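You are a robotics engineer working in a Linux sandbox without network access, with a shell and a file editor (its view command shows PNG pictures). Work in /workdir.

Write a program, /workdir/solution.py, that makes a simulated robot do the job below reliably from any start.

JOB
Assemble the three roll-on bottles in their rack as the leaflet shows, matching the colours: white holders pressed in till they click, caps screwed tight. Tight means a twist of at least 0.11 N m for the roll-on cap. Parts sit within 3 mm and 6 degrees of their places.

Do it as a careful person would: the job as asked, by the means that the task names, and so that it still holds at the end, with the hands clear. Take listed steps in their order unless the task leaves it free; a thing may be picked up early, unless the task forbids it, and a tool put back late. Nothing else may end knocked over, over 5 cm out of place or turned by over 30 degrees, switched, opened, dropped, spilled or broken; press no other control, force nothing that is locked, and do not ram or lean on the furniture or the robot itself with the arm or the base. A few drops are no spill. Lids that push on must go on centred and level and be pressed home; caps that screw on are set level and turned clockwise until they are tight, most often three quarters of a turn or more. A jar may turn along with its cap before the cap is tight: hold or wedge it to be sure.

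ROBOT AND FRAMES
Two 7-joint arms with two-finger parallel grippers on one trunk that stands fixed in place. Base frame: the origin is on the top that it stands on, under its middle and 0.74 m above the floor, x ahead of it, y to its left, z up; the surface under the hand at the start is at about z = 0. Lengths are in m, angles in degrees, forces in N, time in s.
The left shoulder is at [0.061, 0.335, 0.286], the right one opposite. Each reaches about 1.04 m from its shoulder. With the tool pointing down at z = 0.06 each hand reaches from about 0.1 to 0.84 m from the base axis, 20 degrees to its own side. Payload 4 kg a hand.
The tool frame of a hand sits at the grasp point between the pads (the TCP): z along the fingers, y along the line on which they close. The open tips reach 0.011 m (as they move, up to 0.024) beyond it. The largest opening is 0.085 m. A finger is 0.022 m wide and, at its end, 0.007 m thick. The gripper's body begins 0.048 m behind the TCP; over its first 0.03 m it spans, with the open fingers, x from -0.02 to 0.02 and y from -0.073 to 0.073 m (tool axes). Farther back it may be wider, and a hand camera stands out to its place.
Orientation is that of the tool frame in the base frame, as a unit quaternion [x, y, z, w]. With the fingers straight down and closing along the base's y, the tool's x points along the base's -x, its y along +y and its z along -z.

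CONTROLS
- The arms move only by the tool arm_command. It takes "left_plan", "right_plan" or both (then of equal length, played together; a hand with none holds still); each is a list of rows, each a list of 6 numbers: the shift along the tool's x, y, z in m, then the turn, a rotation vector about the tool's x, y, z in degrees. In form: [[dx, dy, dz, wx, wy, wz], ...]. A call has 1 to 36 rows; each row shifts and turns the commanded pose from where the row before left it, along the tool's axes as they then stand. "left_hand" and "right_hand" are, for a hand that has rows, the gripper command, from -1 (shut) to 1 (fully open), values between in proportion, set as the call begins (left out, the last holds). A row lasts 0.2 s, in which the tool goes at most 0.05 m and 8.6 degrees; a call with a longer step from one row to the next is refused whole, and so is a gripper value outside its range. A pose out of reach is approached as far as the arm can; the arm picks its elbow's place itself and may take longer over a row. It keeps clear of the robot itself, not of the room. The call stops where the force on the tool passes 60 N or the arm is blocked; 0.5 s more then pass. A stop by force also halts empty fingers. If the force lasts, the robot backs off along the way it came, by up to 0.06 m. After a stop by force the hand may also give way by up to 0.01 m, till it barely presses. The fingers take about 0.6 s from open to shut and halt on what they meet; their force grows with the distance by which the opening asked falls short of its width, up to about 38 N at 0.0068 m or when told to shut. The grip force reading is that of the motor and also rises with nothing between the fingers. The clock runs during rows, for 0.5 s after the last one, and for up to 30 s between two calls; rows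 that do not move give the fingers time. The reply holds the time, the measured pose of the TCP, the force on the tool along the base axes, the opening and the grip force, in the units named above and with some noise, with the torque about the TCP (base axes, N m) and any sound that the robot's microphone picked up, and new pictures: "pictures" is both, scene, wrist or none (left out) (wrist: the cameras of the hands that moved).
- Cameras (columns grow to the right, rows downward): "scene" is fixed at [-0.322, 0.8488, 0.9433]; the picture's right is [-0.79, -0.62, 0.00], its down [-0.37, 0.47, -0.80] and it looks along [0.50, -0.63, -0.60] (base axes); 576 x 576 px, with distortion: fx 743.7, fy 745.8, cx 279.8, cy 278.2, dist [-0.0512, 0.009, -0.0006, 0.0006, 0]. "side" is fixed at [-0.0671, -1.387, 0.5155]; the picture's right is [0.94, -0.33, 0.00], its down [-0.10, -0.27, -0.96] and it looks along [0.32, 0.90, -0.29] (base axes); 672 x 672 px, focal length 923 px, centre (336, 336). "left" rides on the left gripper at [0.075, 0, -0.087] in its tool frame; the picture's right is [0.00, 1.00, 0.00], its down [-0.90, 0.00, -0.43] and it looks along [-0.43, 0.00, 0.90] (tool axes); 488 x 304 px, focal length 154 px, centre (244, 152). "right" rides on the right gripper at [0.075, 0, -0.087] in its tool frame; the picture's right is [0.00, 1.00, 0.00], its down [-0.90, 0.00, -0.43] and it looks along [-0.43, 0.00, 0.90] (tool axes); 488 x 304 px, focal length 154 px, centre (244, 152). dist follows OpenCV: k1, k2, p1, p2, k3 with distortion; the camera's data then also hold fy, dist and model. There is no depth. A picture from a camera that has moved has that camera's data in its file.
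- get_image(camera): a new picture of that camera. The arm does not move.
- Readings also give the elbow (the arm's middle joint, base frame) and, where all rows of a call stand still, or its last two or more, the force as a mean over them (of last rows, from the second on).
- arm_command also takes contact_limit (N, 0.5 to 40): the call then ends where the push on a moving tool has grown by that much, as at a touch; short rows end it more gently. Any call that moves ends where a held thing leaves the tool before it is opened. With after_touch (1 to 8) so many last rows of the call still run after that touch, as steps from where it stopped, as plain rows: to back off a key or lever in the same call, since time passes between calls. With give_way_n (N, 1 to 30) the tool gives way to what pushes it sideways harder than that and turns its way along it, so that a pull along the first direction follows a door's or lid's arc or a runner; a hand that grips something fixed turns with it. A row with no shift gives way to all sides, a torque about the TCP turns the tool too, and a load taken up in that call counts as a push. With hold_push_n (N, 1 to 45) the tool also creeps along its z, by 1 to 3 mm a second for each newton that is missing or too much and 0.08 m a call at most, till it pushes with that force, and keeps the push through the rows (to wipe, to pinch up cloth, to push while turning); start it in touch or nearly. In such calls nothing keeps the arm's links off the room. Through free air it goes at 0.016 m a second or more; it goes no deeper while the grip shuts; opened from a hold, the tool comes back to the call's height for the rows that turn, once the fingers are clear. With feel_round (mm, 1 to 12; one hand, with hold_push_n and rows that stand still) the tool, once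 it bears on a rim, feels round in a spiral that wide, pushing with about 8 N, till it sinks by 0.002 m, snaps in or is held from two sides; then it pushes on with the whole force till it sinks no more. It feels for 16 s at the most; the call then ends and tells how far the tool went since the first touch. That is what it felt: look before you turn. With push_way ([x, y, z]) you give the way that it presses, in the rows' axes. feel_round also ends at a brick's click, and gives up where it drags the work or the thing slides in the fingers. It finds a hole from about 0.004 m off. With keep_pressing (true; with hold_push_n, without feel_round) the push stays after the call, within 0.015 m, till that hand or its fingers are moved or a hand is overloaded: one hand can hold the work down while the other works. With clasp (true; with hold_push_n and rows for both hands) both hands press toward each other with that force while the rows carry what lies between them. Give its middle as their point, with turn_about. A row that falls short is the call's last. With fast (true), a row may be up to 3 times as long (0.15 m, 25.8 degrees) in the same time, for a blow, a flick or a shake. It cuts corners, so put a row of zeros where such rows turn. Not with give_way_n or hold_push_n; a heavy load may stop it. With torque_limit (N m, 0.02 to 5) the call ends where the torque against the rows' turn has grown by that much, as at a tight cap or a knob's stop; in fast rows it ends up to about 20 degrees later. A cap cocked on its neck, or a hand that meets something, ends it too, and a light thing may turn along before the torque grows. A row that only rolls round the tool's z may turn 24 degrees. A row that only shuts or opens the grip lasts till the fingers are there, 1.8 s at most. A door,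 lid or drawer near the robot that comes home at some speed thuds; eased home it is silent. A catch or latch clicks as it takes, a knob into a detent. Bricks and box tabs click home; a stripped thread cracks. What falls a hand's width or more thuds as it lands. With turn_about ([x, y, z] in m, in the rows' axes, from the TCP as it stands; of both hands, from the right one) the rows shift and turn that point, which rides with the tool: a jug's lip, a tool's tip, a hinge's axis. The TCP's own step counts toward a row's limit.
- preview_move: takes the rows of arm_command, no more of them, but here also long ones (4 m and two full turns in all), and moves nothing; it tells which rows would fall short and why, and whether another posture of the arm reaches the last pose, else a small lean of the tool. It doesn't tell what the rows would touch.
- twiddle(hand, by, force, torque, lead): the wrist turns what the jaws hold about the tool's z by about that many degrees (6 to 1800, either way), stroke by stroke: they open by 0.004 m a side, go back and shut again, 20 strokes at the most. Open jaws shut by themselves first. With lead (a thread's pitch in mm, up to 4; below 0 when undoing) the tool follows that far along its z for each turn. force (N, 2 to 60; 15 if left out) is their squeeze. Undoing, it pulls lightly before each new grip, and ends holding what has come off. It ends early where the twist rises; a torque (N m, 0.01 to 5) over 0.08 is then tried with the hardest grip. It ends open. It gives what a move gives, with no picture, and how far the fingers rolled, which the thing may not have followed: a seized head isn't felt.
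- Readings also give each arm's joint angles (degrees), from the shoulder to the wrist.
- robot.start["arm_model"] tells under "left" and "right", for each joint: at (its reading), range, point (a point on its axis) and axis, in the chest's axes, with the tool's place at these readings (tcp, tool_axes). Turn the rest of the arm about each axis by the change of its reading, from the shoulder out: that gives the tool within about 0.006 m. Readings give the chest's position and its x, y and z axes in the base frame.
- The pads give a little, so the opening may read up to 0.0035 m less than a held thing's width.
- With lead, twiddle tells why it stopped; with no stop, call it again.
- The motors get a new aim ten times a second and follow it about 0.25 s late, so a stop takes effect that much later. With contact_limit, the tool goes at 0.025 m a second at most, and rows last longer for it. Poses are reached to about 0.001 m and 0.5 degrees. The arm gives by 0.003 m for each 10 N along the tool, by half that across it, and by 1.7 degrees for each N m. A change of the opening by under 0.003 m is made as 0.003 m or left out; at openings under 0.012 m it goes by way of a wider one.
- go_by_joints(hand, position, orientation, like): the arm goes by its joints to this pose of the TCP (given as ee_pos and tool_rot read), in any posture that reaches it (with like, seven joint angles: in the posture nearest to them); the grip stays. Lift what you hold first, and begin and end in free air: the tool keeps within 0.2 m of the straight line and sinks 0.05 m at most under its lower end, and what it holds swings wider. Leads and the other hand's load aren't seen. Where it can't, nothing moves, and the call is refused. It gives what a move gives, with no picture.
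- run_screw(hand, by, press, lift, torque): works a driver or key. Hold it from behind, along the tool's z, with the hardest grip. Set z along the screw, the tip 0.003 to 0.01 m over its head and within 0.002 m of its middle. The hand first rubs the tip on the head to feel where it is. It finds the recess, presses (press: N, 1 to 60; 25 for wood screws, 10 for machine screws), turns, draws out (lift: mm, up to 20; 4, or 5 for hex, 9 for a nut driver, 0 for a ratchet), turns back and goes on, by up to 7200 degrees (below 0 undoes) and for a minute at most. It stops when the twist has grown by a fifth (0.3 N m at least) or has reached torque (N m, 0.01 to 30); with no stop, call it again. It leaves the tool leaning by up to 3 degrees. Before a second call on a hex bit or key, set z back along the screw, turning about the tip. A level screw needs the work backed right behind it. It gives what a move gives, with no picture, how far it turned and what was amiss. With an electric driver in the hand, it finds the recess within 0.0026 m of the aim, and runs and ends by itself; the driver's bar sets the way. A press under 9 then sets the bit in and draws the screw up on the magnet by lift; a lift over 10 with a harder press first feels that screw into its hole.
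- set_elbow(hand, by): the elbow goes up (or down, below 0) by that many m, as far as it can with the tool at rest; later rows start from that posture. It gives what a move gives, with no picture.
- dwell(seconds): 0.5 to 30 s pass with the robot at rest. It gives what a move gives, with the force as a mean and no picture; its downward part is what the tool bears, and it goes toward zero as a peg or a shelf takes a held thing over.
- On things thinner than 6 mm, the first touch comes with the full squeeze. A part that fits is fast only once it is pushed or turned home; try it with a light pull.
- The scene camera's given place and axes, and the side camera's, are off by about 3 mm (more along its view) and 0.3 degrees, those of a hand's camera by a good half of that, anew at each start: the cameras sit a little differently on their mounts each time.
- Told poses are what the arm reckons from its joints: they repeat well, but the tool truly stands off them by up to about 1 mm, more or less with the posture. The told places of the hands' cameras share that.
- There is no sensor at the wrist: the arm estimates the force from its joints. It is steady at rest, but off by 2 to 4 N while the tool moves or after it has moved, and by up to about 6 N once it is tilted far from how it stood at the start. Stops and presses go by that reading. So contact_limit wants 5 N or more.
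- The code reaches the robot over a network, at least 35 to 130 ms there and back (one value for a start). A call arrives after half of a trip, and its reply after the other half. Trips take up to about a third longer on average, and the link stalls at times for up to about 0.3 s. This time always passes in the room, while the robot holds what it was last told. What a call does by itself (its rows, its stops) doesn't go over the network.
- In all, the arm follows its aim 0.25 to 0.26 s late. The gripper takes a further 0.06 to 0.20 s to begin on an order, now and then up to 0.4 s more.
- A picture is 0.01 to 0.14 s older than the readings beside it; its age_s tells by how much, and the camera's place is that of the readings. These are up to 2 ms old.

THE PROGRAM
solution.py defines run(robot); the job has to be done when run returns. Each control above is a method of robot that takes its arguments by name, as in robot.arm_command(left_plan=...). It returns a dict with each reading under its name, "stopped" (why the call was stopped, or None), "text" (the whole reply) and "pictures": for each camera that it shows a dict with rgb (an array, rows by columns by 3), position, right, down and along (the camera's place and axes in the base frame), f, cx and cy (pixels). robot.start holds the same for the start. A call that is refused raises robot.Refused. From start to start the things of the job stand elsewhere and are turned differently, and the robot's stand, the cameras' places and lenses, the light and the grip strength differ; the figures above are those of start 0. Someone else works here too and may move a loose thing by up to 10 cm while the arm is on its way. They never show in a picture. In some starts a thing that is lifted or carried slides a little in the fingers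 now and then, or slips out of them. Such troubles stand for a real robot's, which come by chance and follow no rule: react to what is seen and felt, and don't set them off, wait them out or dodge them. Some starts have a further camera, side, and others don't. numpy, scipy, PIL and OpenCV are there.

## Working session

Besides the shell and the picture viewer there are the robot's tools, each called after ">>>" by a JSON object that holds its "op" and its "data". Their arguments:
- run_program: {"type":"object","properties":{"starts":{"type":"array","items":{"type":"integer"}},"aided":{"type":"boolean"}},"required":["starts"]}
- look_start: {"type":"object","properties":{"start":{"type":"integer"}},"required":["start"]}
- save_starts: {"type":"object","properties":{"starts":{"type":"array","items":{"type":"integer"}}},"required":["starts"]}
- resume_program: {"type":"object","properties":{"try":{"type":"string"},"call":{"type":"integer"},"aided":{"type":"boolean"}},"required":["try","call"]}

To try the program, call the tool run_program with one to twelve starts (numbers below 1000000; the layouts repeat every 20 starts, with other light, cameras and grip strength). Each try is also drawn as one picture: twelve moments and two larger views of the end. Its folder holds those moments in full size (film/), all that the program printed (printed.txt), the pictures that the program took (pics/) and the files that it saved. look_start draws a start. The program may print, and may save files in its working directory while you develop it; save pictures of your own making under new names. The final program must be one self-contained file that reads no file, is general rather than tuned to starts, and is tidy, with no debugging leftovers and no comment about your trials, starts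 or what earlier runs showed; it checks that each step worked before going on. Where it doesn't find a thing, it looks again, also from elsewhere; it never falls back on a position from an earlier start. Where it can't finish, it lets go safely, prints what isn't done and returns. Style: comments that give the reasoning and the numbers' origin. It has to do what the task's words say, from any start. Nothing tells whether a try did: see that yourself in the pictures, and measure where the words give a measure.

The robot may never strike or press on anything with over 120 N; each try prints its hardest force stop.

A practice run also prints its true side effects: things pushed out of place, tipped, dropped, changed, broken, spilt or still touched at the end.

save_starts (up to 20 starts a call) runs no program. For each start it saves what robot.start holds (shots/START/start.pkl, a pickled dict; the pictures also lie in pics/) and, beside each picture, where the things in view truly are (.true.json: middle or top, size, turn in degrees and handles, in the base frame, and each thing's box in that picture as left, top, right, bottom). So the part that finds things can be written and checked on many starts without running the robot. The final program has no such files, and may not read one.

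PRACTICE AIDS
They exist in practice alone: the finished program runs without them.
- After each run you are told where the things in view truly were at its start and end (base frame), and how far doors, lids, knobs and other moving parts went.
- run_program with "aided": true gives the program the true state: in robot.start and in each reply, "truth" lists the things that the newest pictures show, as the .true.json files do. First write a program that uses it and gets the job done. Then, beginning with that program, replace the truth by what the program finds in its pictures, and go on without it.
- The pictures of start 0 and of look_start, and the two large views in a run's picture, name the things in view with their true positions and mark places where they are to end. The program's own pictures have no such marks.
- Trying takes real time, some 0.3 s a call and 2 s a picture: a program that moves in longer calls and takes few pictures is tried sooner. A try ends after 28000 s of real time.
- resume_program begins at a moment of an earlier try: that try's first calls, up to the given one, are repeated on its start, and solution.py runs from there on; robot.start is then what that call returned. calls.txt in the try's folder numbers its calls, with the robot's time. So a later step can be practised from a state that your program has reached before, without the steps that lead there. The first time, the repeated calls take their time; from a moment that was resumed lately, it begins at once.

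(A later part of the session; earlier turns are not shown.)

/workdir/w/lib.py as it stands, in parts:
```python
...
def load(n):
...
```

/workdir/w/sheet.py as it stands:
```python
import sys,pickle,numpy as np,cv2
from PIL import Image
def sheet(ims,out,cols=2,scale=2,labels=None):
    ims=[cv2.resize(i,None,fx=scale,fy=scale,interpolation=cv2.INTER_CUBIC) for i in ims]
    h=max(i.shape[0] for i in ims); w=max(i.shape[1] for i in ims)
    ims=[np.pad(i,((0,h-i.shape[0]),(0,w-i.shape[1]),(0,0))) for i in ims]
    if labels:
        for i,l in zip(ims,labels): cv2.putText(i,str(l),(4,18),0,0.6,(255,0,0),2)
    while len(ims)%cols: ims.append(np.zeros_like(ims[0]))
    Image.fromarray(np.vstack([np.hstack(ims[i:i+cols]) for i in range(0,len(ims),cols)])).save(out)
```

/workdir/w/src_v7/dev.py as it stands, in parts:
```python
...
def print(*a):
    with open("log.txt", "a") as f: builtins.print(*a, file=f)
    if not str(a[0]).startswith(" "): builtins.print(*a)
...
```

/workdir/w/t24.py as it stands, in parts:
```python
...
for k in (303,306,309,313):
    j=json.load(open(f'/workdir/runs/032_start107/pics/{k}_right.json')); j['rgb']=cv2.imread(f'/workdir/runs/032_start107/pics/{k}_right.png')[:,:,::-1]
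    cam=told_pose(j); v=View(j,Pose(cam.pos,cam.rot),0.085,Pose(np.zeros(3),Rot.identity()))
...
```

>>> {"op": "run_program", "data": {"starts": [107,110,111,112,113,114,115,116,117,118,119]}}

```text
start 107: the program ran to its end; ended at 1000 s after 493 calls; force stops 0; side effects: none; picture: runs/038_start107/film.png
truly, at the start (base frame, m): capping rack middle [0.212, 0.196, 0.015], turned -149.0 degrees; roll-on bottle middle [0.415, 0.454, 0.04], turned -87.0 degrees; roller ball middle [0.245, -0.31, 0.013], turned -90.0 degrees; roll-on bottle middle [0.419, 0.382, 0.04], turned -87.0 degrees; roller ball middle [0.245, -0.166, 0.013], turned -90.0 degrees; roll-on bottle middle [0.411, 0.526, 0.04], turned -87.0 degrees; roller ball middle [0.245, -0.238, 0.013], turned -90.0 degrees; ball holder middle [0.291, 0.52, 0.015], turned -87.0 degrees; roll-on cap middle [0.365, -0.166, 0.023], turned -90.0 degrees; ball holder middle [0.295, 0.448, 0.015], turned -87.0 degrees; roll-on cap middle [0.365, -0.238, 0.023], turned -90.0 degrees; ball holder middle [0.299, 0.376, 0.015], turned -87.0 degrees; roll-on cap middle [0.365, -0.31, 0.023], turned -90.0 degrees; first roll-on tray middle [0.355, 0.451, 0.006], turned -87.0 degrees; second roll-on tray middle [0.305, -0.238, 0.006], turned -90.0 degrees; roll-on leaflet middle [0.57, -0.308, 0.133], turned -90.0 degrees
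truly, at the end (base frame, m): capping rack middle [0.212, 0.196, 0.015], turned -149.0 degrees; roll-on bottle middle [0.273, 0.223, 0.045], turned -151.0 degrees; roller ball middle [0.273, 0.223, 0.089], turned -2.0 degrees; roll-on bottle middle [0.216, 0.189, 0.045], turned -61.0 degrees; roller ball middle [0.216, 0.189, 0.089], turned -15.0 degrees; roll-on bottle middle [0.159, 0.155, 0.045], turned -151.0 degrees; roller ball middle [0.159, 0.155, 0.089], turned 24.0 degrees; ball holder middle [0.159, 0.155, 0.081], turned 136.0 degrees; roll-on cap middle [0.273, 0.223, 0.084], turned 163.0 degrees; ball holder middle [0.216, 0.189, 0.081], turned -103.0 degrees; roll-on cap middle [0.216, 0.189, 0.084], turned 164.0 degrees; ball holder middle [0.273, 0.223, 0.081], turned -33.0 degrees; roll-on cap middle [0.159, 0.155, 0.084], turned 15.0 degrees; first roll-on tray middle [0.355, 0.451, 0.006], turned -87.0 degrees; roll-on leaflet middle [0.57, -0.308, 0.133], turned -90.0 degrees; second roll-on tray middle [0.305, -0.238, 0.006], turned -90.0 degrees
Mishap: the violet bottle slid in the fingers.
Mishap: the violet cap is not where it was.

start 110: the program ran to its end; ended at 747 s after 382 calls; force stops 0; side effects: none; picture: runs/038_start110/film.png
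truly, at the start (base frame, m): capping rack middle [0.218, 0.139, 0.015], turned -95.0 degrees; roll-on bottle middle [0.462, 0.543, 0.04], turned -90.0 degrees; roller ball middle [0.235, -0.252, 0.013], turned -92.0 degrees; roll-on bottle middle [0.462, 0.471, 0.04], turned -90.0 degrees; roller ball middle [0.241, -0.108, 0.013], turned -92.0 degrees; roll-on bottle middle [0.461, 0.615, 0.04], turned -90.0 degrees; roller ball middle [0.238, -0.18, 0.013], turned -92.0 degrees; ball holder middle [0.341, 0.615, 0.015], turned -90.0 degrees; roll-on cap middle [0.361, -0.114, 0.023], turned -92.0 degrees; ball holder middle [0.342, 0.543, 0.015], turned -90.0 degrees; roll-on cap middle [0.358, -0.185, 0.023], turned -92.0 degrees; ball holder middle [0.342, 0.471, 0.015], turned -90.0 degrees; roll-on cap middle [0.355, -0.257, 0.023], turned -92.0 degrees; first roll-on tray middle [0.402, 0.543, 0.006], turned -90.0 degrees; second roll-on tray middle [0.298, -0.183, 0.006], turned -92.0 degrees; roll-on leaflet middle [0.566, -0.261, 0.133], turned -91.0 degrees
truly, at the end (base frame, m): capping rack middle [0.218, 0.139, 0.015], turned -96.0 degrees; roll-on bottle middle [0.233, 0.204, 0.045], turned 172.0 degrees; roller ball middle [0.233, 0.204, 0.089], turned -15.0 degrees; roll-on bottle middle [0.226, 0.138, 0.045], turned 172.0 degrees; roller ball middle [0.225, 0.138, 0.089], turned 21.0 degrees; roll-on bottle middle [0.22, 0.073, 0.045], turned 172.0 degrees; roller ball middle [0.22, 0.073, 0.089], turned 3.0 degrees; ball holder middle [0.226, 0.138, 0.081], turned 97.0 degrees; roll-on cap middle [0.233, 0.204, 0.084], turned -160.0 degrees; ball holder middle [0.233, 0.204, 0.081], turned 145.0 degrees; roll-on cap middle [0.226, 0.138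, 0.084], turned -159.0 degrees; ball holder middle [0.22, 0.073, 0.081], turned 98.0 degrees; roll-on cap middle [0.22, 0.073, 0.084], turned -146.0 degrees; first roll-on tray middle [0.402, 0.543, 0.006], turned -90.0 degrees; roll-on leaflet middle [0.566, -0.261, 0.133], turned -91.0 degrees; yellow t-shirt middle [0.06, -0.536, 0.035], its own corners (two of the hem, then the upper outer ends) [[0.055, -0.617, 0.002], [0.037, -0.541, 0.001], [0.158, -0.52, 0.001], [-0.013, -0.597, 0.003]], the middle of its top edge [0.112, -0.444, 0.002], 17% lying open

start 111: the program ran to its end; ended at 911 s after 425 calls; force stops 0; side effects: none; picture: runs/038_start111/film.png
truly, at the start (base frame, m): capping rack middle [0.222, 0.103, 0.015], turned 88.0 degrees; roll-on bottle middle [0.414, 0.397, 0.04], turned -73.0 degrees; roller ball middle [0.25, -0.357, 0.013], turned -90.0 degrees; roll-on bottle middle [0.436, 0.329, 0.04], turned -73.0 degrees; roller ball middle [0.25, -0.213, 0.013], turned -90.0 degrees; roll-on bottle middle [0.393, 0.466, 0.04], turned -73.0 degrees; roller ball middle [0.25, -0.285, 0.013], turned -90.0 degrees; ball holder middle [0.278, 0.43, 0.015], turned -73.0 degrees; roll-on cap middle [0.37, -0.213, 0.023], turned -90.0 degrees; ball holder middle [0.3, 0.362, 0.015], turned -73.0 degrees; roll-on cap middle [0.37, -0.285, 0.023], turned -90.0 degrees; ball holder middle [0.321, 0.293, 0.015], turned -73.0 degrees; roll-on cap middle [0.37, -0.357, 0.023], turned -90.0 degrees; first roll-on tray middle [0.357, 0.379, 0.006], turned -73.0 degrees; roll-on leaflet middle [0.568, -0.308, 0.133], turned -91.0 degrees; second roll-on tray middle [0.31, -0.285, 0.006], turned -90.0 degrees
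truly, at the end (base frame, m): capping rack middle [0.222, 0.103, 0.015], turned 88.0 degrees; roll-on bottle middle [0.211, 0.038, 0.045], turned -4.0 degrees; roller ball middle [0.211, 0.037, 0.089], turned -42.0 degrees; roll-on bottle middle [0.214, 0.104, 0.045], turned 176.0 degrees; roll-on bottle middle [0.216, 0.17, 0.045], turned 176.0 degrees; roller ball middle [0.216, 0.17, 0.089], turned -112.0 degrees; ball holder middle [0.214, 0.104, 0.082], turned -110.0 degrees; roll-on cap middle [0.211, 0.038, 0.084], turned 85.0 degrees; ball holder middle [0.211, 0.038, 0.081], turned -111.0 degrees; roll-on cap middle [0.214, 0.104, 0.084], turned 101.0 degrees; ball holder middle [0.216, 0.17, 0.081], turned -63.0 degrees; roll-on cap middle [0.216, 0.17, 0.084], turned 116.0 degrees; first roll-on tray middle [0.357, 0.379, 0.006], turned -73.0 degrees; second roll-on tray middle [0.31, -0.285, 0.006], turned -90.0 degrees; roll-on leaflet middle [0.568, -0.308, 0.133], turned -91.0 degrees
Mishap: the white holder is not where it was.

start 112: the program ran to its end; ended at 810 s after 400 calls; force stops 0; side effects: none; picture: runs/038_start112/film.png
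truly, at the start (base frame, m): capping rack middle [0.207, 0.084, 0.015], turned 112.0 degrees; roll-on bottle middle [0.393, 0.368, 0.04], turned -90.0 degrees; roller ball middle [0.231, -0.387, 0.013], turned -93.0 degrees; roll-on bottle middle [0.393, 0.296, 0.04], turned -90.0 degrees; roller ball middle [0.24, -0.243, 0.013], turned -93.0 degrees; roll-on bottle middle [0.392, 0.44, 0.04], turned -90.0 degrees; roller ball middle [0.235, -0.315, 0.013], turned -93.0 degrees; ball holder middle [0.272, 0.439, 0.015], turned -90.0 degrees; roll-on cap middle [0.36, -0.251, 0.023], turned -93.0 degrees; ball holder middle [0.273, 0.367, 0.015], turned -90.0 degrees; roll-on cap middle [0.355, -0.322, 0.023], turned -93.0 degrees; ball holder middle [0.273, 0.295, 0.015], turned -90.0 degrees; roll-on cap middle [0.351, -0.394, 0.023], turned -93.0 degrees; first roll-on tray middle [0.333, 0.368, 0.006], turned -90.0 degrees; roll-on leaflet middle [0.56, -0.33, 0.133], turned -90.0 degrees; second roll-on tray middle [0.295, -0.319, 0.006], turned -93.0 degrees
truly, at the end (base frame, m): capping rack middle [0.207, 0.084, 0.015], turned 112.0 degrees; roll-on bottle middle [0.224, 0.02, 0.045], turned -160.0 degrees; roll-on bottle middle [0.199, 0.081, 0.045], turned -160.0 degrees; roll-on bottle middle [0.174, 0.142, 0.045], turned -160.0 degrees; ball holder middle [0.199, 0.081, 0.081], turned -115.0 degrees; roll-on cap middle [0.224, 0.02, 0.084], turned 93.0 degrees; ball holder middle [0.224, 0.02, 0.081], turned -101.0 degrees; roll-on cap middle [0.199, 0.081, 0.084], turned 120.0 degrees; ball holder middle [0.174, 0.142, 0.081], turned -69.0 degrees; roll-on cap middle [0.174, 0.142, 0.084], turned 151.0 degrees; first roll-on tray middle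 [0.333, 0.368, 0.006], turned -90.0 degrees; second roll-on tray middle [0.295, -0.319, 0.006], turned -93.0 degrees; roll-on leaflet middle [0.56, -0.33, 0.133], turned -90.0 degrees

start 113: the program ran to its end; ended at 785 s after 391 calls; force stops 0; side effects: none; picture: runs/038_start113/film.png
truly, at the start (base frame, m): capping rack middle [0.208, 0.01, 0.015], turned 142.0 degrees; roll-on bottle middle [0.459, 0.439, 0.04], turned -95.0 degrees; roller ball middle [0.3, -0.307, 0.013], turned -90.0 degrees; roll-on bottle middle [0.453, 0.367, 0.04], turned -95.0 degrees; roller ball middle [0.3, -0.163, 0.013], turned -90.0 degrees; roll-on bottle middle [0.465, 0.51, 0.04], turned -95.0 degrees; roller ball middle [0.3, -0.235, 0.013], turned -90.0 degrees; ball holder middle [0.346, 0.521, 0.015], turned -95.0 degrees; roll-on cap middle [0.42, -0.163, 0.023], turned -90.0 degrees; ball holder middle [0.34, 0.449, 0.015], turned -95.0 degrees; roll-on cap middle [0.42, -0.235, 0.023], turned -90.0 degrees; ball holder middle [0.333, 0.377, 0.015], turned -95.0 degrees; roll-on cap middle [0.42, -0.307, 0.023], turned -90.0 degrees; roll-on leaflet middle [0.615, -0.256, 0.133], turned -89.0 degrees; second roll-on tray middle [0.36, -0.235, 0.006], turned -90.0 degrees; first roll-on tray middle [0.399, 0.444, 0.006], turned -95.0 degrees
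truly, at the end (base frame, m): capping rack middle [0.208, 0.01, 0.015], turned 142.0 degrees; roll-on bottle middle [0.255, -0.037, 0.045], turned 140.0 degrees; roller ball middle [0.255, -0.038, 0.089], turned -41.0 degrees; roll-on bottle middle [0.203, 0.004, 0.045], turned -130.0 degrees; roller ball middle [0.203, 0.004, 0.089], turned -93.0 degrees; roll-on bottle middle [0.151, 0.044, 0.045], turned -130.0 degrees; roller ball middle [0.151, 0.044, 0.089], turned -39.0 degrees; ball holder middle [0.255, -0.037, 0.081], turned -120.0 degrees; roll-on cap middle [0.255, -0.037, 0.084], turned 110.0 degrees; ball holder middle [0.151, 0.044, 0.081], turned -120.0 degrees; roll-on cap middle [0.203, 0.004, 0.084], turned 153.0 degrees; ball holder middle [0.203, 0.004, 0.081], turned -105.0 degrees; roll-on cap middle [0.151, 0.044, 0.084], turned 176.0 degrees; first roll-on tray middle [0.399, 0.444, 0.006], turned -95.0 degrees; yellow t-shirt middle [0.11, -0.586, 0.035], its own corners (two of the hem, then the upper outer ends) [[0.105, -0.667, 0.002], [0.087, -0.591, 0.001], [0.208, -0.57, 0.001], [0.037, -0.647, 0.003]], the middle of its top edge [0.162, -0.494, 0.002], 17% lying open; second roll-on tray middle [0.36, -0.235, 0.006], turned -90.0 degrees

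start 114: the program ran to its end; ended at 840 s after 413 calls; force stops 0; side effects: none; picture: runs/038_start114/film.png
truly, at the start (base frame, m): capping rack middle [0.212, -0.081, 0.015], turned 20.0 degrees; roll-on bottle middle [0.401, 0.259, 0.04], turned -115.0 degrees; roller ball middle [0.239, -0.447, 0.013], turned -92.0 degrees; roll-on bottle middle [0.37, 0.194, 0.04], turned -115.0 degrees; roller ball middle [0.245, -0.303, 0.013], turned -92.0 degrees; roll-on bottle middle [0.431, 0.324, 0.04], turned -115.0 degrees; roller ball middle [0.242, -0.375, 0.013], turned -92.0 degrees; ball holder middle [0.323, 0.375, 0.015], turned -115.0 degrees; roll-on cap middle [0.365, -0.308, 0.023], turned -92.0 degrees; ball holder middle [0.292, 0.31, 0.015], turned -115.0 degrees; roll-on cap middle [0.362, -0.38, 0.023], turned -92.0 degrees; ball holder middle [0.262, 0.245, 0.015], turned -115.0 degrees; roll-on cap middle [0.359, -0.452, 0.023], turned -92.0 degrees; roll-on leaflet middle [0.56, -0.43, 0.133], turned -90.0 degrees; second roll-on tray middle [0.302, -0.377, 0.006], turned -92.0 degrees
truly, at the end (base frame, m): capping rack middle [0.212, -0.081, 0.015], turned 20.0 degrees; roll-on bottle middle [0.147, -0.095, 0.045], turned 108.0 degrees; roller ball middle [0.147, -0.095, 0.089], turned -42.0 degrees; roll-on bottle middle [0.209, -0.073, 0.045], turned -72.0 degrees; roller ball middle [0.209, -0.074, 0.089], turned -108.0 degrees; roll-on bottle middle [0.271, -0.051, 0.045], turned -72.0 degrees; roller ball middle [0.271, -0.051, 0.089], turned -105.0 degrees; ball holder middle [0.147, -0.095, 0.081], turned -173.0 degrees; roll-on cap middle [0.147, -0.095, 0.084], turned 61.0 degrees; ball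 holder middle [0.271, -0.051, 0.081], turned 178.0 degrees; roll-on cap middle [0.209, -0.073, 0.084], turned 76.0 degrees; ball holder middle [0.209, -0.073, 0.081], turned -157.0 degrees; roll-on cap middle [0.271, -0.051, 0.084], turned 78.0 degrees; second roll-on tray middle [0.302, -0.377, 0.006], turned -92.0 degrees; roll-on leaflet middle [0.56, -0.43, 0.133], turned -90.0 degrees; first roll-on tray middle [0.346, 0.285, 0.006], turned -115.0 degrees
Mishap: the white holder is not where it was.

start 115: the program ran to its end; ended at 807 s after 404 calls; force stops 0; side effects: none; picture: runs/038_start115/film.png
truly, at the start (base frame, m): capping rack middle [0.183, -0.01, 0.015], turned -147.0 degrees; roll-on bottle middle [0.422, 0.389, 0.04], turned -88.0 degrees; roller ball middle [0.299, -0.458, 0.013], turned -90.0 degrees; roll-on bottle middle [0.425, 0.317, 0.04], turned -88.0 degrees; roller ball middle [0.3, -0.314, 0.013], turned -90.0 degrees; roll-on bottle middle [0.42, 0.461, 0.04], turned -88.0 degrees; roller ball middle [0.299, -0.386, 0.013], turned -90.0 degrees; ball holder middle [0.3, 0.457, 0.015], turned -88.0 degrees; roll-on cap middle [0.42, -0.314, 0.023], turned -90.0 degrees; ball holder middle [0.302, 0.385, 0.015], turned -88.0 degrees; roll-on cap middle [0.419, -0.386, 0.023], turned -90.0 degrees; ball holder middle [0.305, 0.313, 0.015], turned -88.0 degrees; roll-on cap middle [0.419, -0.458, 0.023], turned -90.0 degrees; roll-on leaflet middle [0.617, -0.387, 0.133], turned -90.0 degrees; second roll-on tray middle [0.359, -0.386, 0.006], turned -90.0 degrees; first roll-on tray middle [0.362, 0.387, 0.006], turned -88.0 degrees
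truly, at the end (base frame, m): capping rack middle [0.183, -0.01, 0.015], turned -147.0 degrees; roll-on bottle middle [0.243, 0.019, 0.045], turned 30.0 degrees; roller ball middle [0.243, 0.019, 0.089], turned 46.0 degrees; roll-on bottle middle [0.187, -0.017, 0.045], turned 120.0 degrees; roller ball middle [0.187, -0.017, 0.089], turned 68.0 degrees; roll-on bottle middle [0.131, -0.052, 0.045], turned 120.0 degrees; roller ball middle [0.131, -0.053, 0.089], turned 82.0 degrees; ball holder middle [0.243, 0.019, 0.081], turned 94.0 degrees; roll-on cap middle [0.243, 0.019, 0.084], turned -165.0 degrees; ball holder middle [0.187, -0.017, 0.081], turned 91.0 degrees; roll-on cap middle [0.187, -0.017, 0.084], turned -149.0 degrees; ball holder middle [0.131, -0.052, 0.081], turned 93.0 degrees; roll-on cap middle [0.131, -0.052, 0.084], turned -165.0 degrees; second roll-on tray middle [0.359, -0.386, 0.006], turned -90.0 degrees; first roll-on tray middle [0.362, 0.387, 0.006], turned -88.0 degrees; roll-on leaflet middle [0.617, -0.387, 0.133], turned -90.0 degrees

start 116: the program ran to its end; ended at 903 s after 449 calls; force stops 0; side effects: none; picture: runs/038_start116/film.png
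truly, at the start (base frame, m): capping rack middle [0.197, -0.056, 0.015], turned -34.0 degrees; roll-on bottle middle [0.473, 0.226, 0.04], turned -113.0 degrees; roller ball middle [0.292, -0.514, 0.013], turned -88.0 degrees; roll-on bottle middle [0.445, 0.16, 0.04], turned -113.0 degrees; roller ball middle [0.289, -0.371, 0.013], turned -88.0 degrees; roll-on bottle middle [0.5, 0.292, 0.04], turned -113.0 degrees; roller ball middle [0.29, -0.442, 0.013], turned -88.0 degrees; ball holder middle [0.39, 0.339, 0.015], turned -113.0 degrees; roll-on cap middle [0.408, -0.367, 0.023], turned -88.0 degrees; ball holder middle [0.362, 0.272, 0.015], turned -113.0 degrees; roll-on cap middle [0.41, -0.439, 0.023], turned -88.0 degrees; ball holder middle [0.334, 0.206, 0.015], turned -113.0 degrees; roll-on cap middle [0.412, -0.511, 0.023], turned -88.0 degrees; roll-on leaflet middle [0.617, -0.49, 0.133], turned -92.0 degrees; second roll-on tray middle [0.35, -0.441, 0.006], turned -88.0 degrees; first roll-on tray middle [0.417, 0.249, 0.006], turned -113.0 degrees
truly, at the end (base frame, m): capping rack middle [0.197, -0.057, 0.015], turned -34.0 degrees; roll-on bottle middle [0.146, -0.013, 0.045], turned 54.0 degrees; roll-on bottle middle [0.201, -0.05, 0.045], turned -126.0 degrees; roller ball middle [0.201, -0.05, 0.089], turned 106.0 degrees; roll-on bottle middle [0.256, -0.087, 0.045], turned -126.0 degrees; roller ball middle [0.256, -0.087, 0.089], turned -92.0 degrees; ball holder middle [0.201, -0.05, 0.081], turned 139.0 degrees; roll-on cap middle [0.146, -0.013, 0.084], turned -94.0 degrees; ball holder middle [0.256, -0.087, 0.081], turned 148.0 degrees; roll-on cap middle [0.201, -0.05, 0.084], turned -109.0 degrees; ball holder middle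 [0.146, -0.013, 0.082], turned 167.0 degrees; roll-on cap middle [0.256, -0.087, 0.084], turned 86.0 degrees; small parcel middle [0.2, 0.7, 0.16], turned 0.0 degrees; second roll-on tray middle [0.35, -0.441, 0.006], turned -88.0 degrees; first roll-on tray middle [0.417, 0.249, 0.006], turned -113.0 degrees; roll-on leaflet middle [0.617, -0.49, 0.133], turned -92.0 degrees
Mishap: the pink cap is not where it was.

start 117: the program ran to its end; ended at 746 s after 392 calls; force stops 0; side effects: none; picture: runs/038_start117/film.png
truly, at the start (base frame, m): capping rack middle [0.2, -0.005, 0.015], turned -37.0 degrees; roll-on bottle middle [0.442, 0.393, 0.04], turned -111.0 degrees; roller ball middle [0.296, -0.349, 0.013], turned -88.0 degrees; roll-on bottle middle [0.416, 0.325, 0.04], turned -111.0 degrees; roller ball middle [0.29, -0.205, 0.013], turned -88.0 degrees; roll-on bottle middle [0.468, 0.46, 0.04], turned -111.0 degrees; roller ball middle [0.293, -0.277, 0.013], turned -88.0 degrees; ball holder middle [0.356, 0.503, 0.015], turned -111.0 degrees; roll-on cap middle [0.41, -0.2, 0.023], turned -88.0 degrees; ball holder middle [0.33, 0.436, 0.015], turned -111.0 degrees; roll-on cap middle [0.413, -0.272, 0.023], turned -88.0 degrees; ball holder middle [0.304, 0.369, 0.015], turned -111.0 degrees; roll-on cap middle [0.416, -0.344, 0.023], turned -88.0 degrees; roll-on leaflet middle [0.61, -0.33, 0.133], turned -90.0 degrees; first roll-on tray middle [0.386, 0.414, 0.006], turned -111.0 degrees; second roll-on tray middle [0.353, -0.274, 0.006], turned -88.0 degrees
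truly, at the end (base frame, m): capping rack middle [0.2, -0.005, 0.015], turned -37.0 degrees; roll-on bottle middle [0.152, 0.041, 0.045], turned 51.0 degrees; roller ball middle [0.152, 0.04, 0.089], turned 59.0 degrees; roll-on bottle middle [0.205, 0.001, 0.045], turned -129.0 degrees; roller ball middle [0.205, 0.001, 0.089], turned 63.0 degrees; roll-on bottle middle [0.258, -0.038, 0.045], turned -129.0 degrees; roller ball middle [0.258, -0.038, 0.089], turned 61.0 degrees; ball holder middle [0.152, 0.041, 0.081], turned 104.0 degrees; roll-on cap middle [0.152, 0.041, 0.084], turned -127.0 degrees; ball holder middle [0.205, 0.001, 0.081], turned 120.0 degrees; roll-on cap middle [0.205, 0.001, 0.084], turned -126.0 degrees; ball holder middle [0.258, -0.038, 0.081], turned 120.0 degrees; roll-on cap middle [0.258, -0.038, 0.084], turned -126.0 degrees; first roll-on tray middle [0.386, 0.414, 0.006], turned -111.0 degrees; second roll-on tray middle [0.353, -0.274, 0.006], turned -88.0 degrees; roll-on leaflet middle [0.61, -0.33, 0.133], turned -90.0 degrees

start 118: the program ran to its end; ended at 1315 s after 612 calls; force stops 0; side effects: none; picture: runs/038_start118/film.png
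truly, at the start (base frame, m): capping rack middle [0.197, 0.06, 0.015], turned -83.0 degrees; roll-on bottle middle [0.408, 0.426, 0.04], turned -90.0 degrees; roller ball middle [0.244, -0.371, 0.013], turned -90.0 degrees; roll-on bottle middle [0.408, 0.354, 0.04], turned -90.0 degrees; roller ball middle [0.244, -0.227, 0.013], turned -90.0 degrees; roll-on bottle middle [0.408, 0.498, 0.04], turned -90.0 degrees; roller ball middle [0.244, -0.299, 0.013], turned -90.0 degrees; ball holder middle [0.288, 0.498, 0.015], turned -90.0 degrees; roll-on cap middle [0.364, -0.227, 0.023], turned -90.0 degrees; ball holder middle [0.288, 0.426, 0.015], turned -90.0 degrees; roll-on cap middle [0.364, -0.299, 0.023], turned -90.0 degrees; ball holder middle [0.288, 0.354, 0.015], turned -90.0 degrees; roll-on cap middle [0.364, -0.371, 0.023], turned -90.0 degrees; roll-on leaflet middle [0.568, -0.33, 0.133], turned -91.0 degrees; first roll-on tray middle [0.348, 0.426, 0.006], turned -90.0 degrees; second roll-on tray middle [0.304, -0.299, 0.006], turned -90.0 degrees
truly, at the end (base frame, m): capping rack middle [0.197, 0.06, 0.015], turned -83.0 degrees; roll-on bottle middle [0.198, 0.126, 0.045], turned 97.0 degrees; roll-on bottle middle [0.205, 0.061, 0.045], turned -175.0 degrees; roller ball middle [0.205, 0.061, 0.089], turned 16.0 degrees; roll-on bottle middle [0.213, -0.004, 0.045], turned -175.0 degrees; ball holder middle [0.198, 0.126, 0.081], turned 130.0 degrees; roll-on cap middle [0.364, -0.227, 0.023], turned -90.0 degrees; ball holder middle [0.205, 0.061, 0.081], turned 107.0 degrees; roll-on cap middle [0.205, 0.061, 0.084], turned -130.0 degrees; ball holder middle [0.213, -0.004, 0.081], turned 125.0 degrees; roll-on cap middle [0.213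, -0.004, 0.084], turned -112.0 degrees; first roll-on tray middle [0.348, 0.426, 0.006], turned -90.0 degrees; second roll-on tray middle [0.304, -0.299, 0.006], turned -90.0 degrees; roll-on leaflet middle [0.568, -0.33, 0.133], turned -91.0 degrees
Mishap: the pink bottle slid in the fingers.
Mishap: the violet bottle slid in the fingers.
Mishap: the violet bottle slid in the fingers.
Mishap: the right arm didn't get there (stopped in row 3 (right hand): the held thing left the tool; the commanded pose is now the measured one).
Looking elsewhere: there is no room to look from near by.
Looking elsewhere: there is no room to look from near by.
Looking elsewhere: there is no room to look from near by.
Looking elsewhere: there is no room to look from near by.
Looking elsewhere: there is no room to look from near by.
Mishap: no pink ball is to be seen.
Looking elsewhere: there is no room to look from near by.
Looking elsewhere: there is no room to look from near by.
Looking elsewhere: there is no room to look from near by.
Looking elsewhere: there is no room to look from near by.
Mishap: no pink ball is to be seen.
Looking elsewhere: there is no room to look from near by.
Looking elsewhere: there is no room to look from near by.
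Looking elsewhere: there is no room to look from near by.
Looking elsewhere: there is no room to look from near by.
Mishap: no pink ball is to be seen.
Mishap: the violet cap is not where it was.
Not done: the ball for the pink pocket.
Not done: the cap for the pink pocket.

start 119: the program ran to its end; ended at 764 s after 393 calls; force stops 0; side effects: none; picture: runs/038_start119/film.png
truly, at the start (base frame, m): capping rack middle [0.252, -0.055, 0.015], turned 172.0 degrees; roll-on bottle middle [0.502, 0.304, 0.04], turned -98.0 degrees; roller ball middle [0.3, -0.407, 0.013], turned -90.0 degrees; roll-on bottle middle [0.492, 0.233, 0.04], turned -98.0 degrees; roller ball middle [0.3, -0.263, 0.013], turned -90.0 degrees; roll-on bottle middle [0.512, 0.375, 0.04], turned -98.0 degrees; roller ball middle [0.3, -0.335, 0.013], turned -90.0 degrees; ball holder middle [0.394, 0.392, 0.015], turned -98.0 degrees; roll-on cap middle [0.42, -0.263, 0.023], turned -90.0 degrees; ball holder middle [0.383, 0.321, 0.015], turned -98.0 degrees; roll-on cap middle [0.42, -0.335, 0.023], turned -90.0 degrees; ball holder middle [0.373, 0.25, 0.015], turned -98.0 degrees; roll-on cap middle [0.42, -0.407, 0.023], turned -90.0 degrees; roll-on leaflet middle [0.617, -0.397, 0.133], turned -90.0 degrees; second roll-on tray middle [0.36, -0.335, 0.006], turned -90.0 degrees; first roll-on tray middle [0.443, 0.312, 0.006], turned -98.0 degrees
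truly, at the end (base frame, m): capping rack middle [0.252, -0.055, 0.015], turned 172.0 degrees; roll-on bottle middle [0.316, -0.072, 0.045], turned 170.0 degrees; roller ball middle [0.316, -0.072, 0.089], turned -23.0 degrees; roll-on bottle middle [0.251, -0.063, 0.045], turned -100.0 degrees; roller ball middle [0.251, -0.062, 0.089], turned -16.0 degrees; roll-on bottle middle [0.186, -0.053, 0.045], turned -100.0 degrees; roller ball middle [0.186, -0.053, 0.089], turned -7.0 degrees; ball holder middle [0.316, -0.072, 0.081], turned -90.0 degrees; roll-on cap middle [0.316, -0.072, 0.084], turned 154.0 degrees; ball holder middle [0.251, -0.063, 0.081], turned -79.0 degrees; roll-on cap middle [0.251, -0.063, 0.084], turned 125.0 degrees; ball holder middle [0.186, -0.053, 0.081], turned -76.0 degrees; roll-on cap middle [0.186, -0.053, 0.084], turned 156.0 degrees; second roll-on tray middle [0.36, -0.335, 0.006], turned -90.0 degrees; first roll-on tray middle [0.443, 0.312, 0.006], turned -98.0 degrees; roll-on leaflet middle [0.617, -0.397, 0.133], turned -90.0 degrees
```

```bash
cd /workdir; md5sum solution.py; ls runs/038_start118/pics | grep right.png | sed 's/_right.png//' | tr '\n' ' '; echo; cd w; python3 - <<'E'
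import cv2,glob,json
from sheet import sheet
fs=sorted(glob.glob('/workdir/runs/038_start118/pics/*_right.png'))[6:]
fs=fs[:15]
for f in fs: print(f[-13:-10],json.load(open(f[:-4]+'.json'))['position'],end='; ')
sheet([cv2.imread(f)[:,:,::-1][10:260,70:420].copy() for f in fs[3:15]],'/workdir/w/z.png',4,1.15,[f[-13:-10] for f in fs[3:15]])
E
```

```text
c84c67e5eaa6fb621741708340c12ee4  solution.py
000 012 016 020 024 028 357 360 363 367 372 375 379 382 385 388 391 394 398 401 404 407 410 413 418 421 425 428 431 434 437 440 444 447 450 453 457 460 464 467 471 474 477 480 483 486 489 492 497 500 504 507 510 513 516 520 528 535 538 541 544 547 550 555 562 569 572 575 578 581 585 589 593 608 611 614 617 620 623 628 631 635 638 641 645 649 664 
357 [0.4259, -0.2799, 0.3573]; 360 [0.4255, -0.4402, 0.3575]; 363 [0.3399, -0.3957, 0.1371]; 367 [0.3361, -0.3955, 0.1027]; 372 [0.3192, 0.1322, 0.2376]; 375 [0.1023, 0.1986, 0.2375]; 379 [0.2622, -0.4897, 0.2374]; 382 [0.3098, -0.271, 0.2377]; 385 [0.4267, -0.2802, 0.3572]; 388 [0.4248, -0.4395, 0.3569]; 391 [0.3473, 0.0001, 0.3572]; 394 [0.3462, -0.1595, 0.3572]; 398 [0.5259, -0.0899, 0.3582]; 401 [0.5258, -0.2506, 0.3574]; 404 [0.3459, -0.4695, 0.3577]; 
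```

View /workdir/w/z.png

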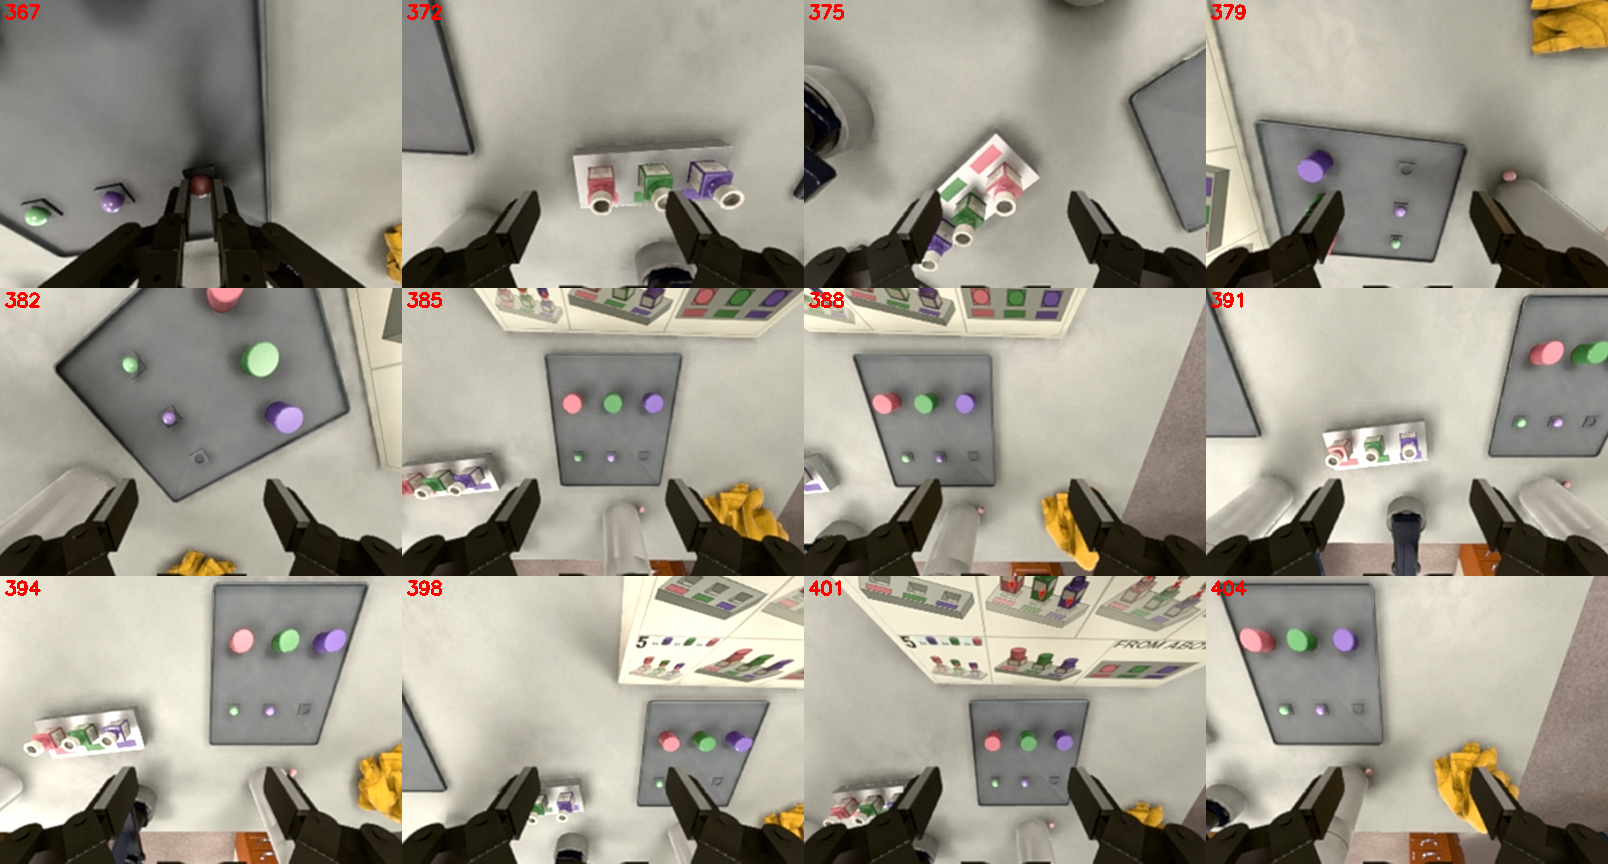

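```bash
cd /workdir && md5sum solution.py w/final_v2.py && wc -l solution.py && ls runs | tail -15 && for s in 111 112 116; do echo "== $s"; ls runs/038_start$s | head; cat runs/038_start$s/printed.txt; ls runs/038_start$s/pics/*.png | wc -l; done
```

```text
c84c67e5eaa6fb621741708340c12ee4  solution.py
c84c67e5eaa6fb621741708340c12ee4  w/final_v2.py
1526 solution.py
034_start107
035_start107
036_start107
037_start7
038_start107
038_start110
038_start111
038_start112
038_start113
038_start114
038_start115
038_start116
038_start117
038_start118
038_start119
== 111
calls.txt
film
film.png
pics
printed.txt
solution.py
Mishap: the white holder is not where it was.
101
== 112
calls.txt
film
film.png
pics
printed.txt
solution.py
94
== 116
calls.txt
film
film.png
pics
printed.txt
solution.py
Mishap: the pink cap is not where it was.
107
```

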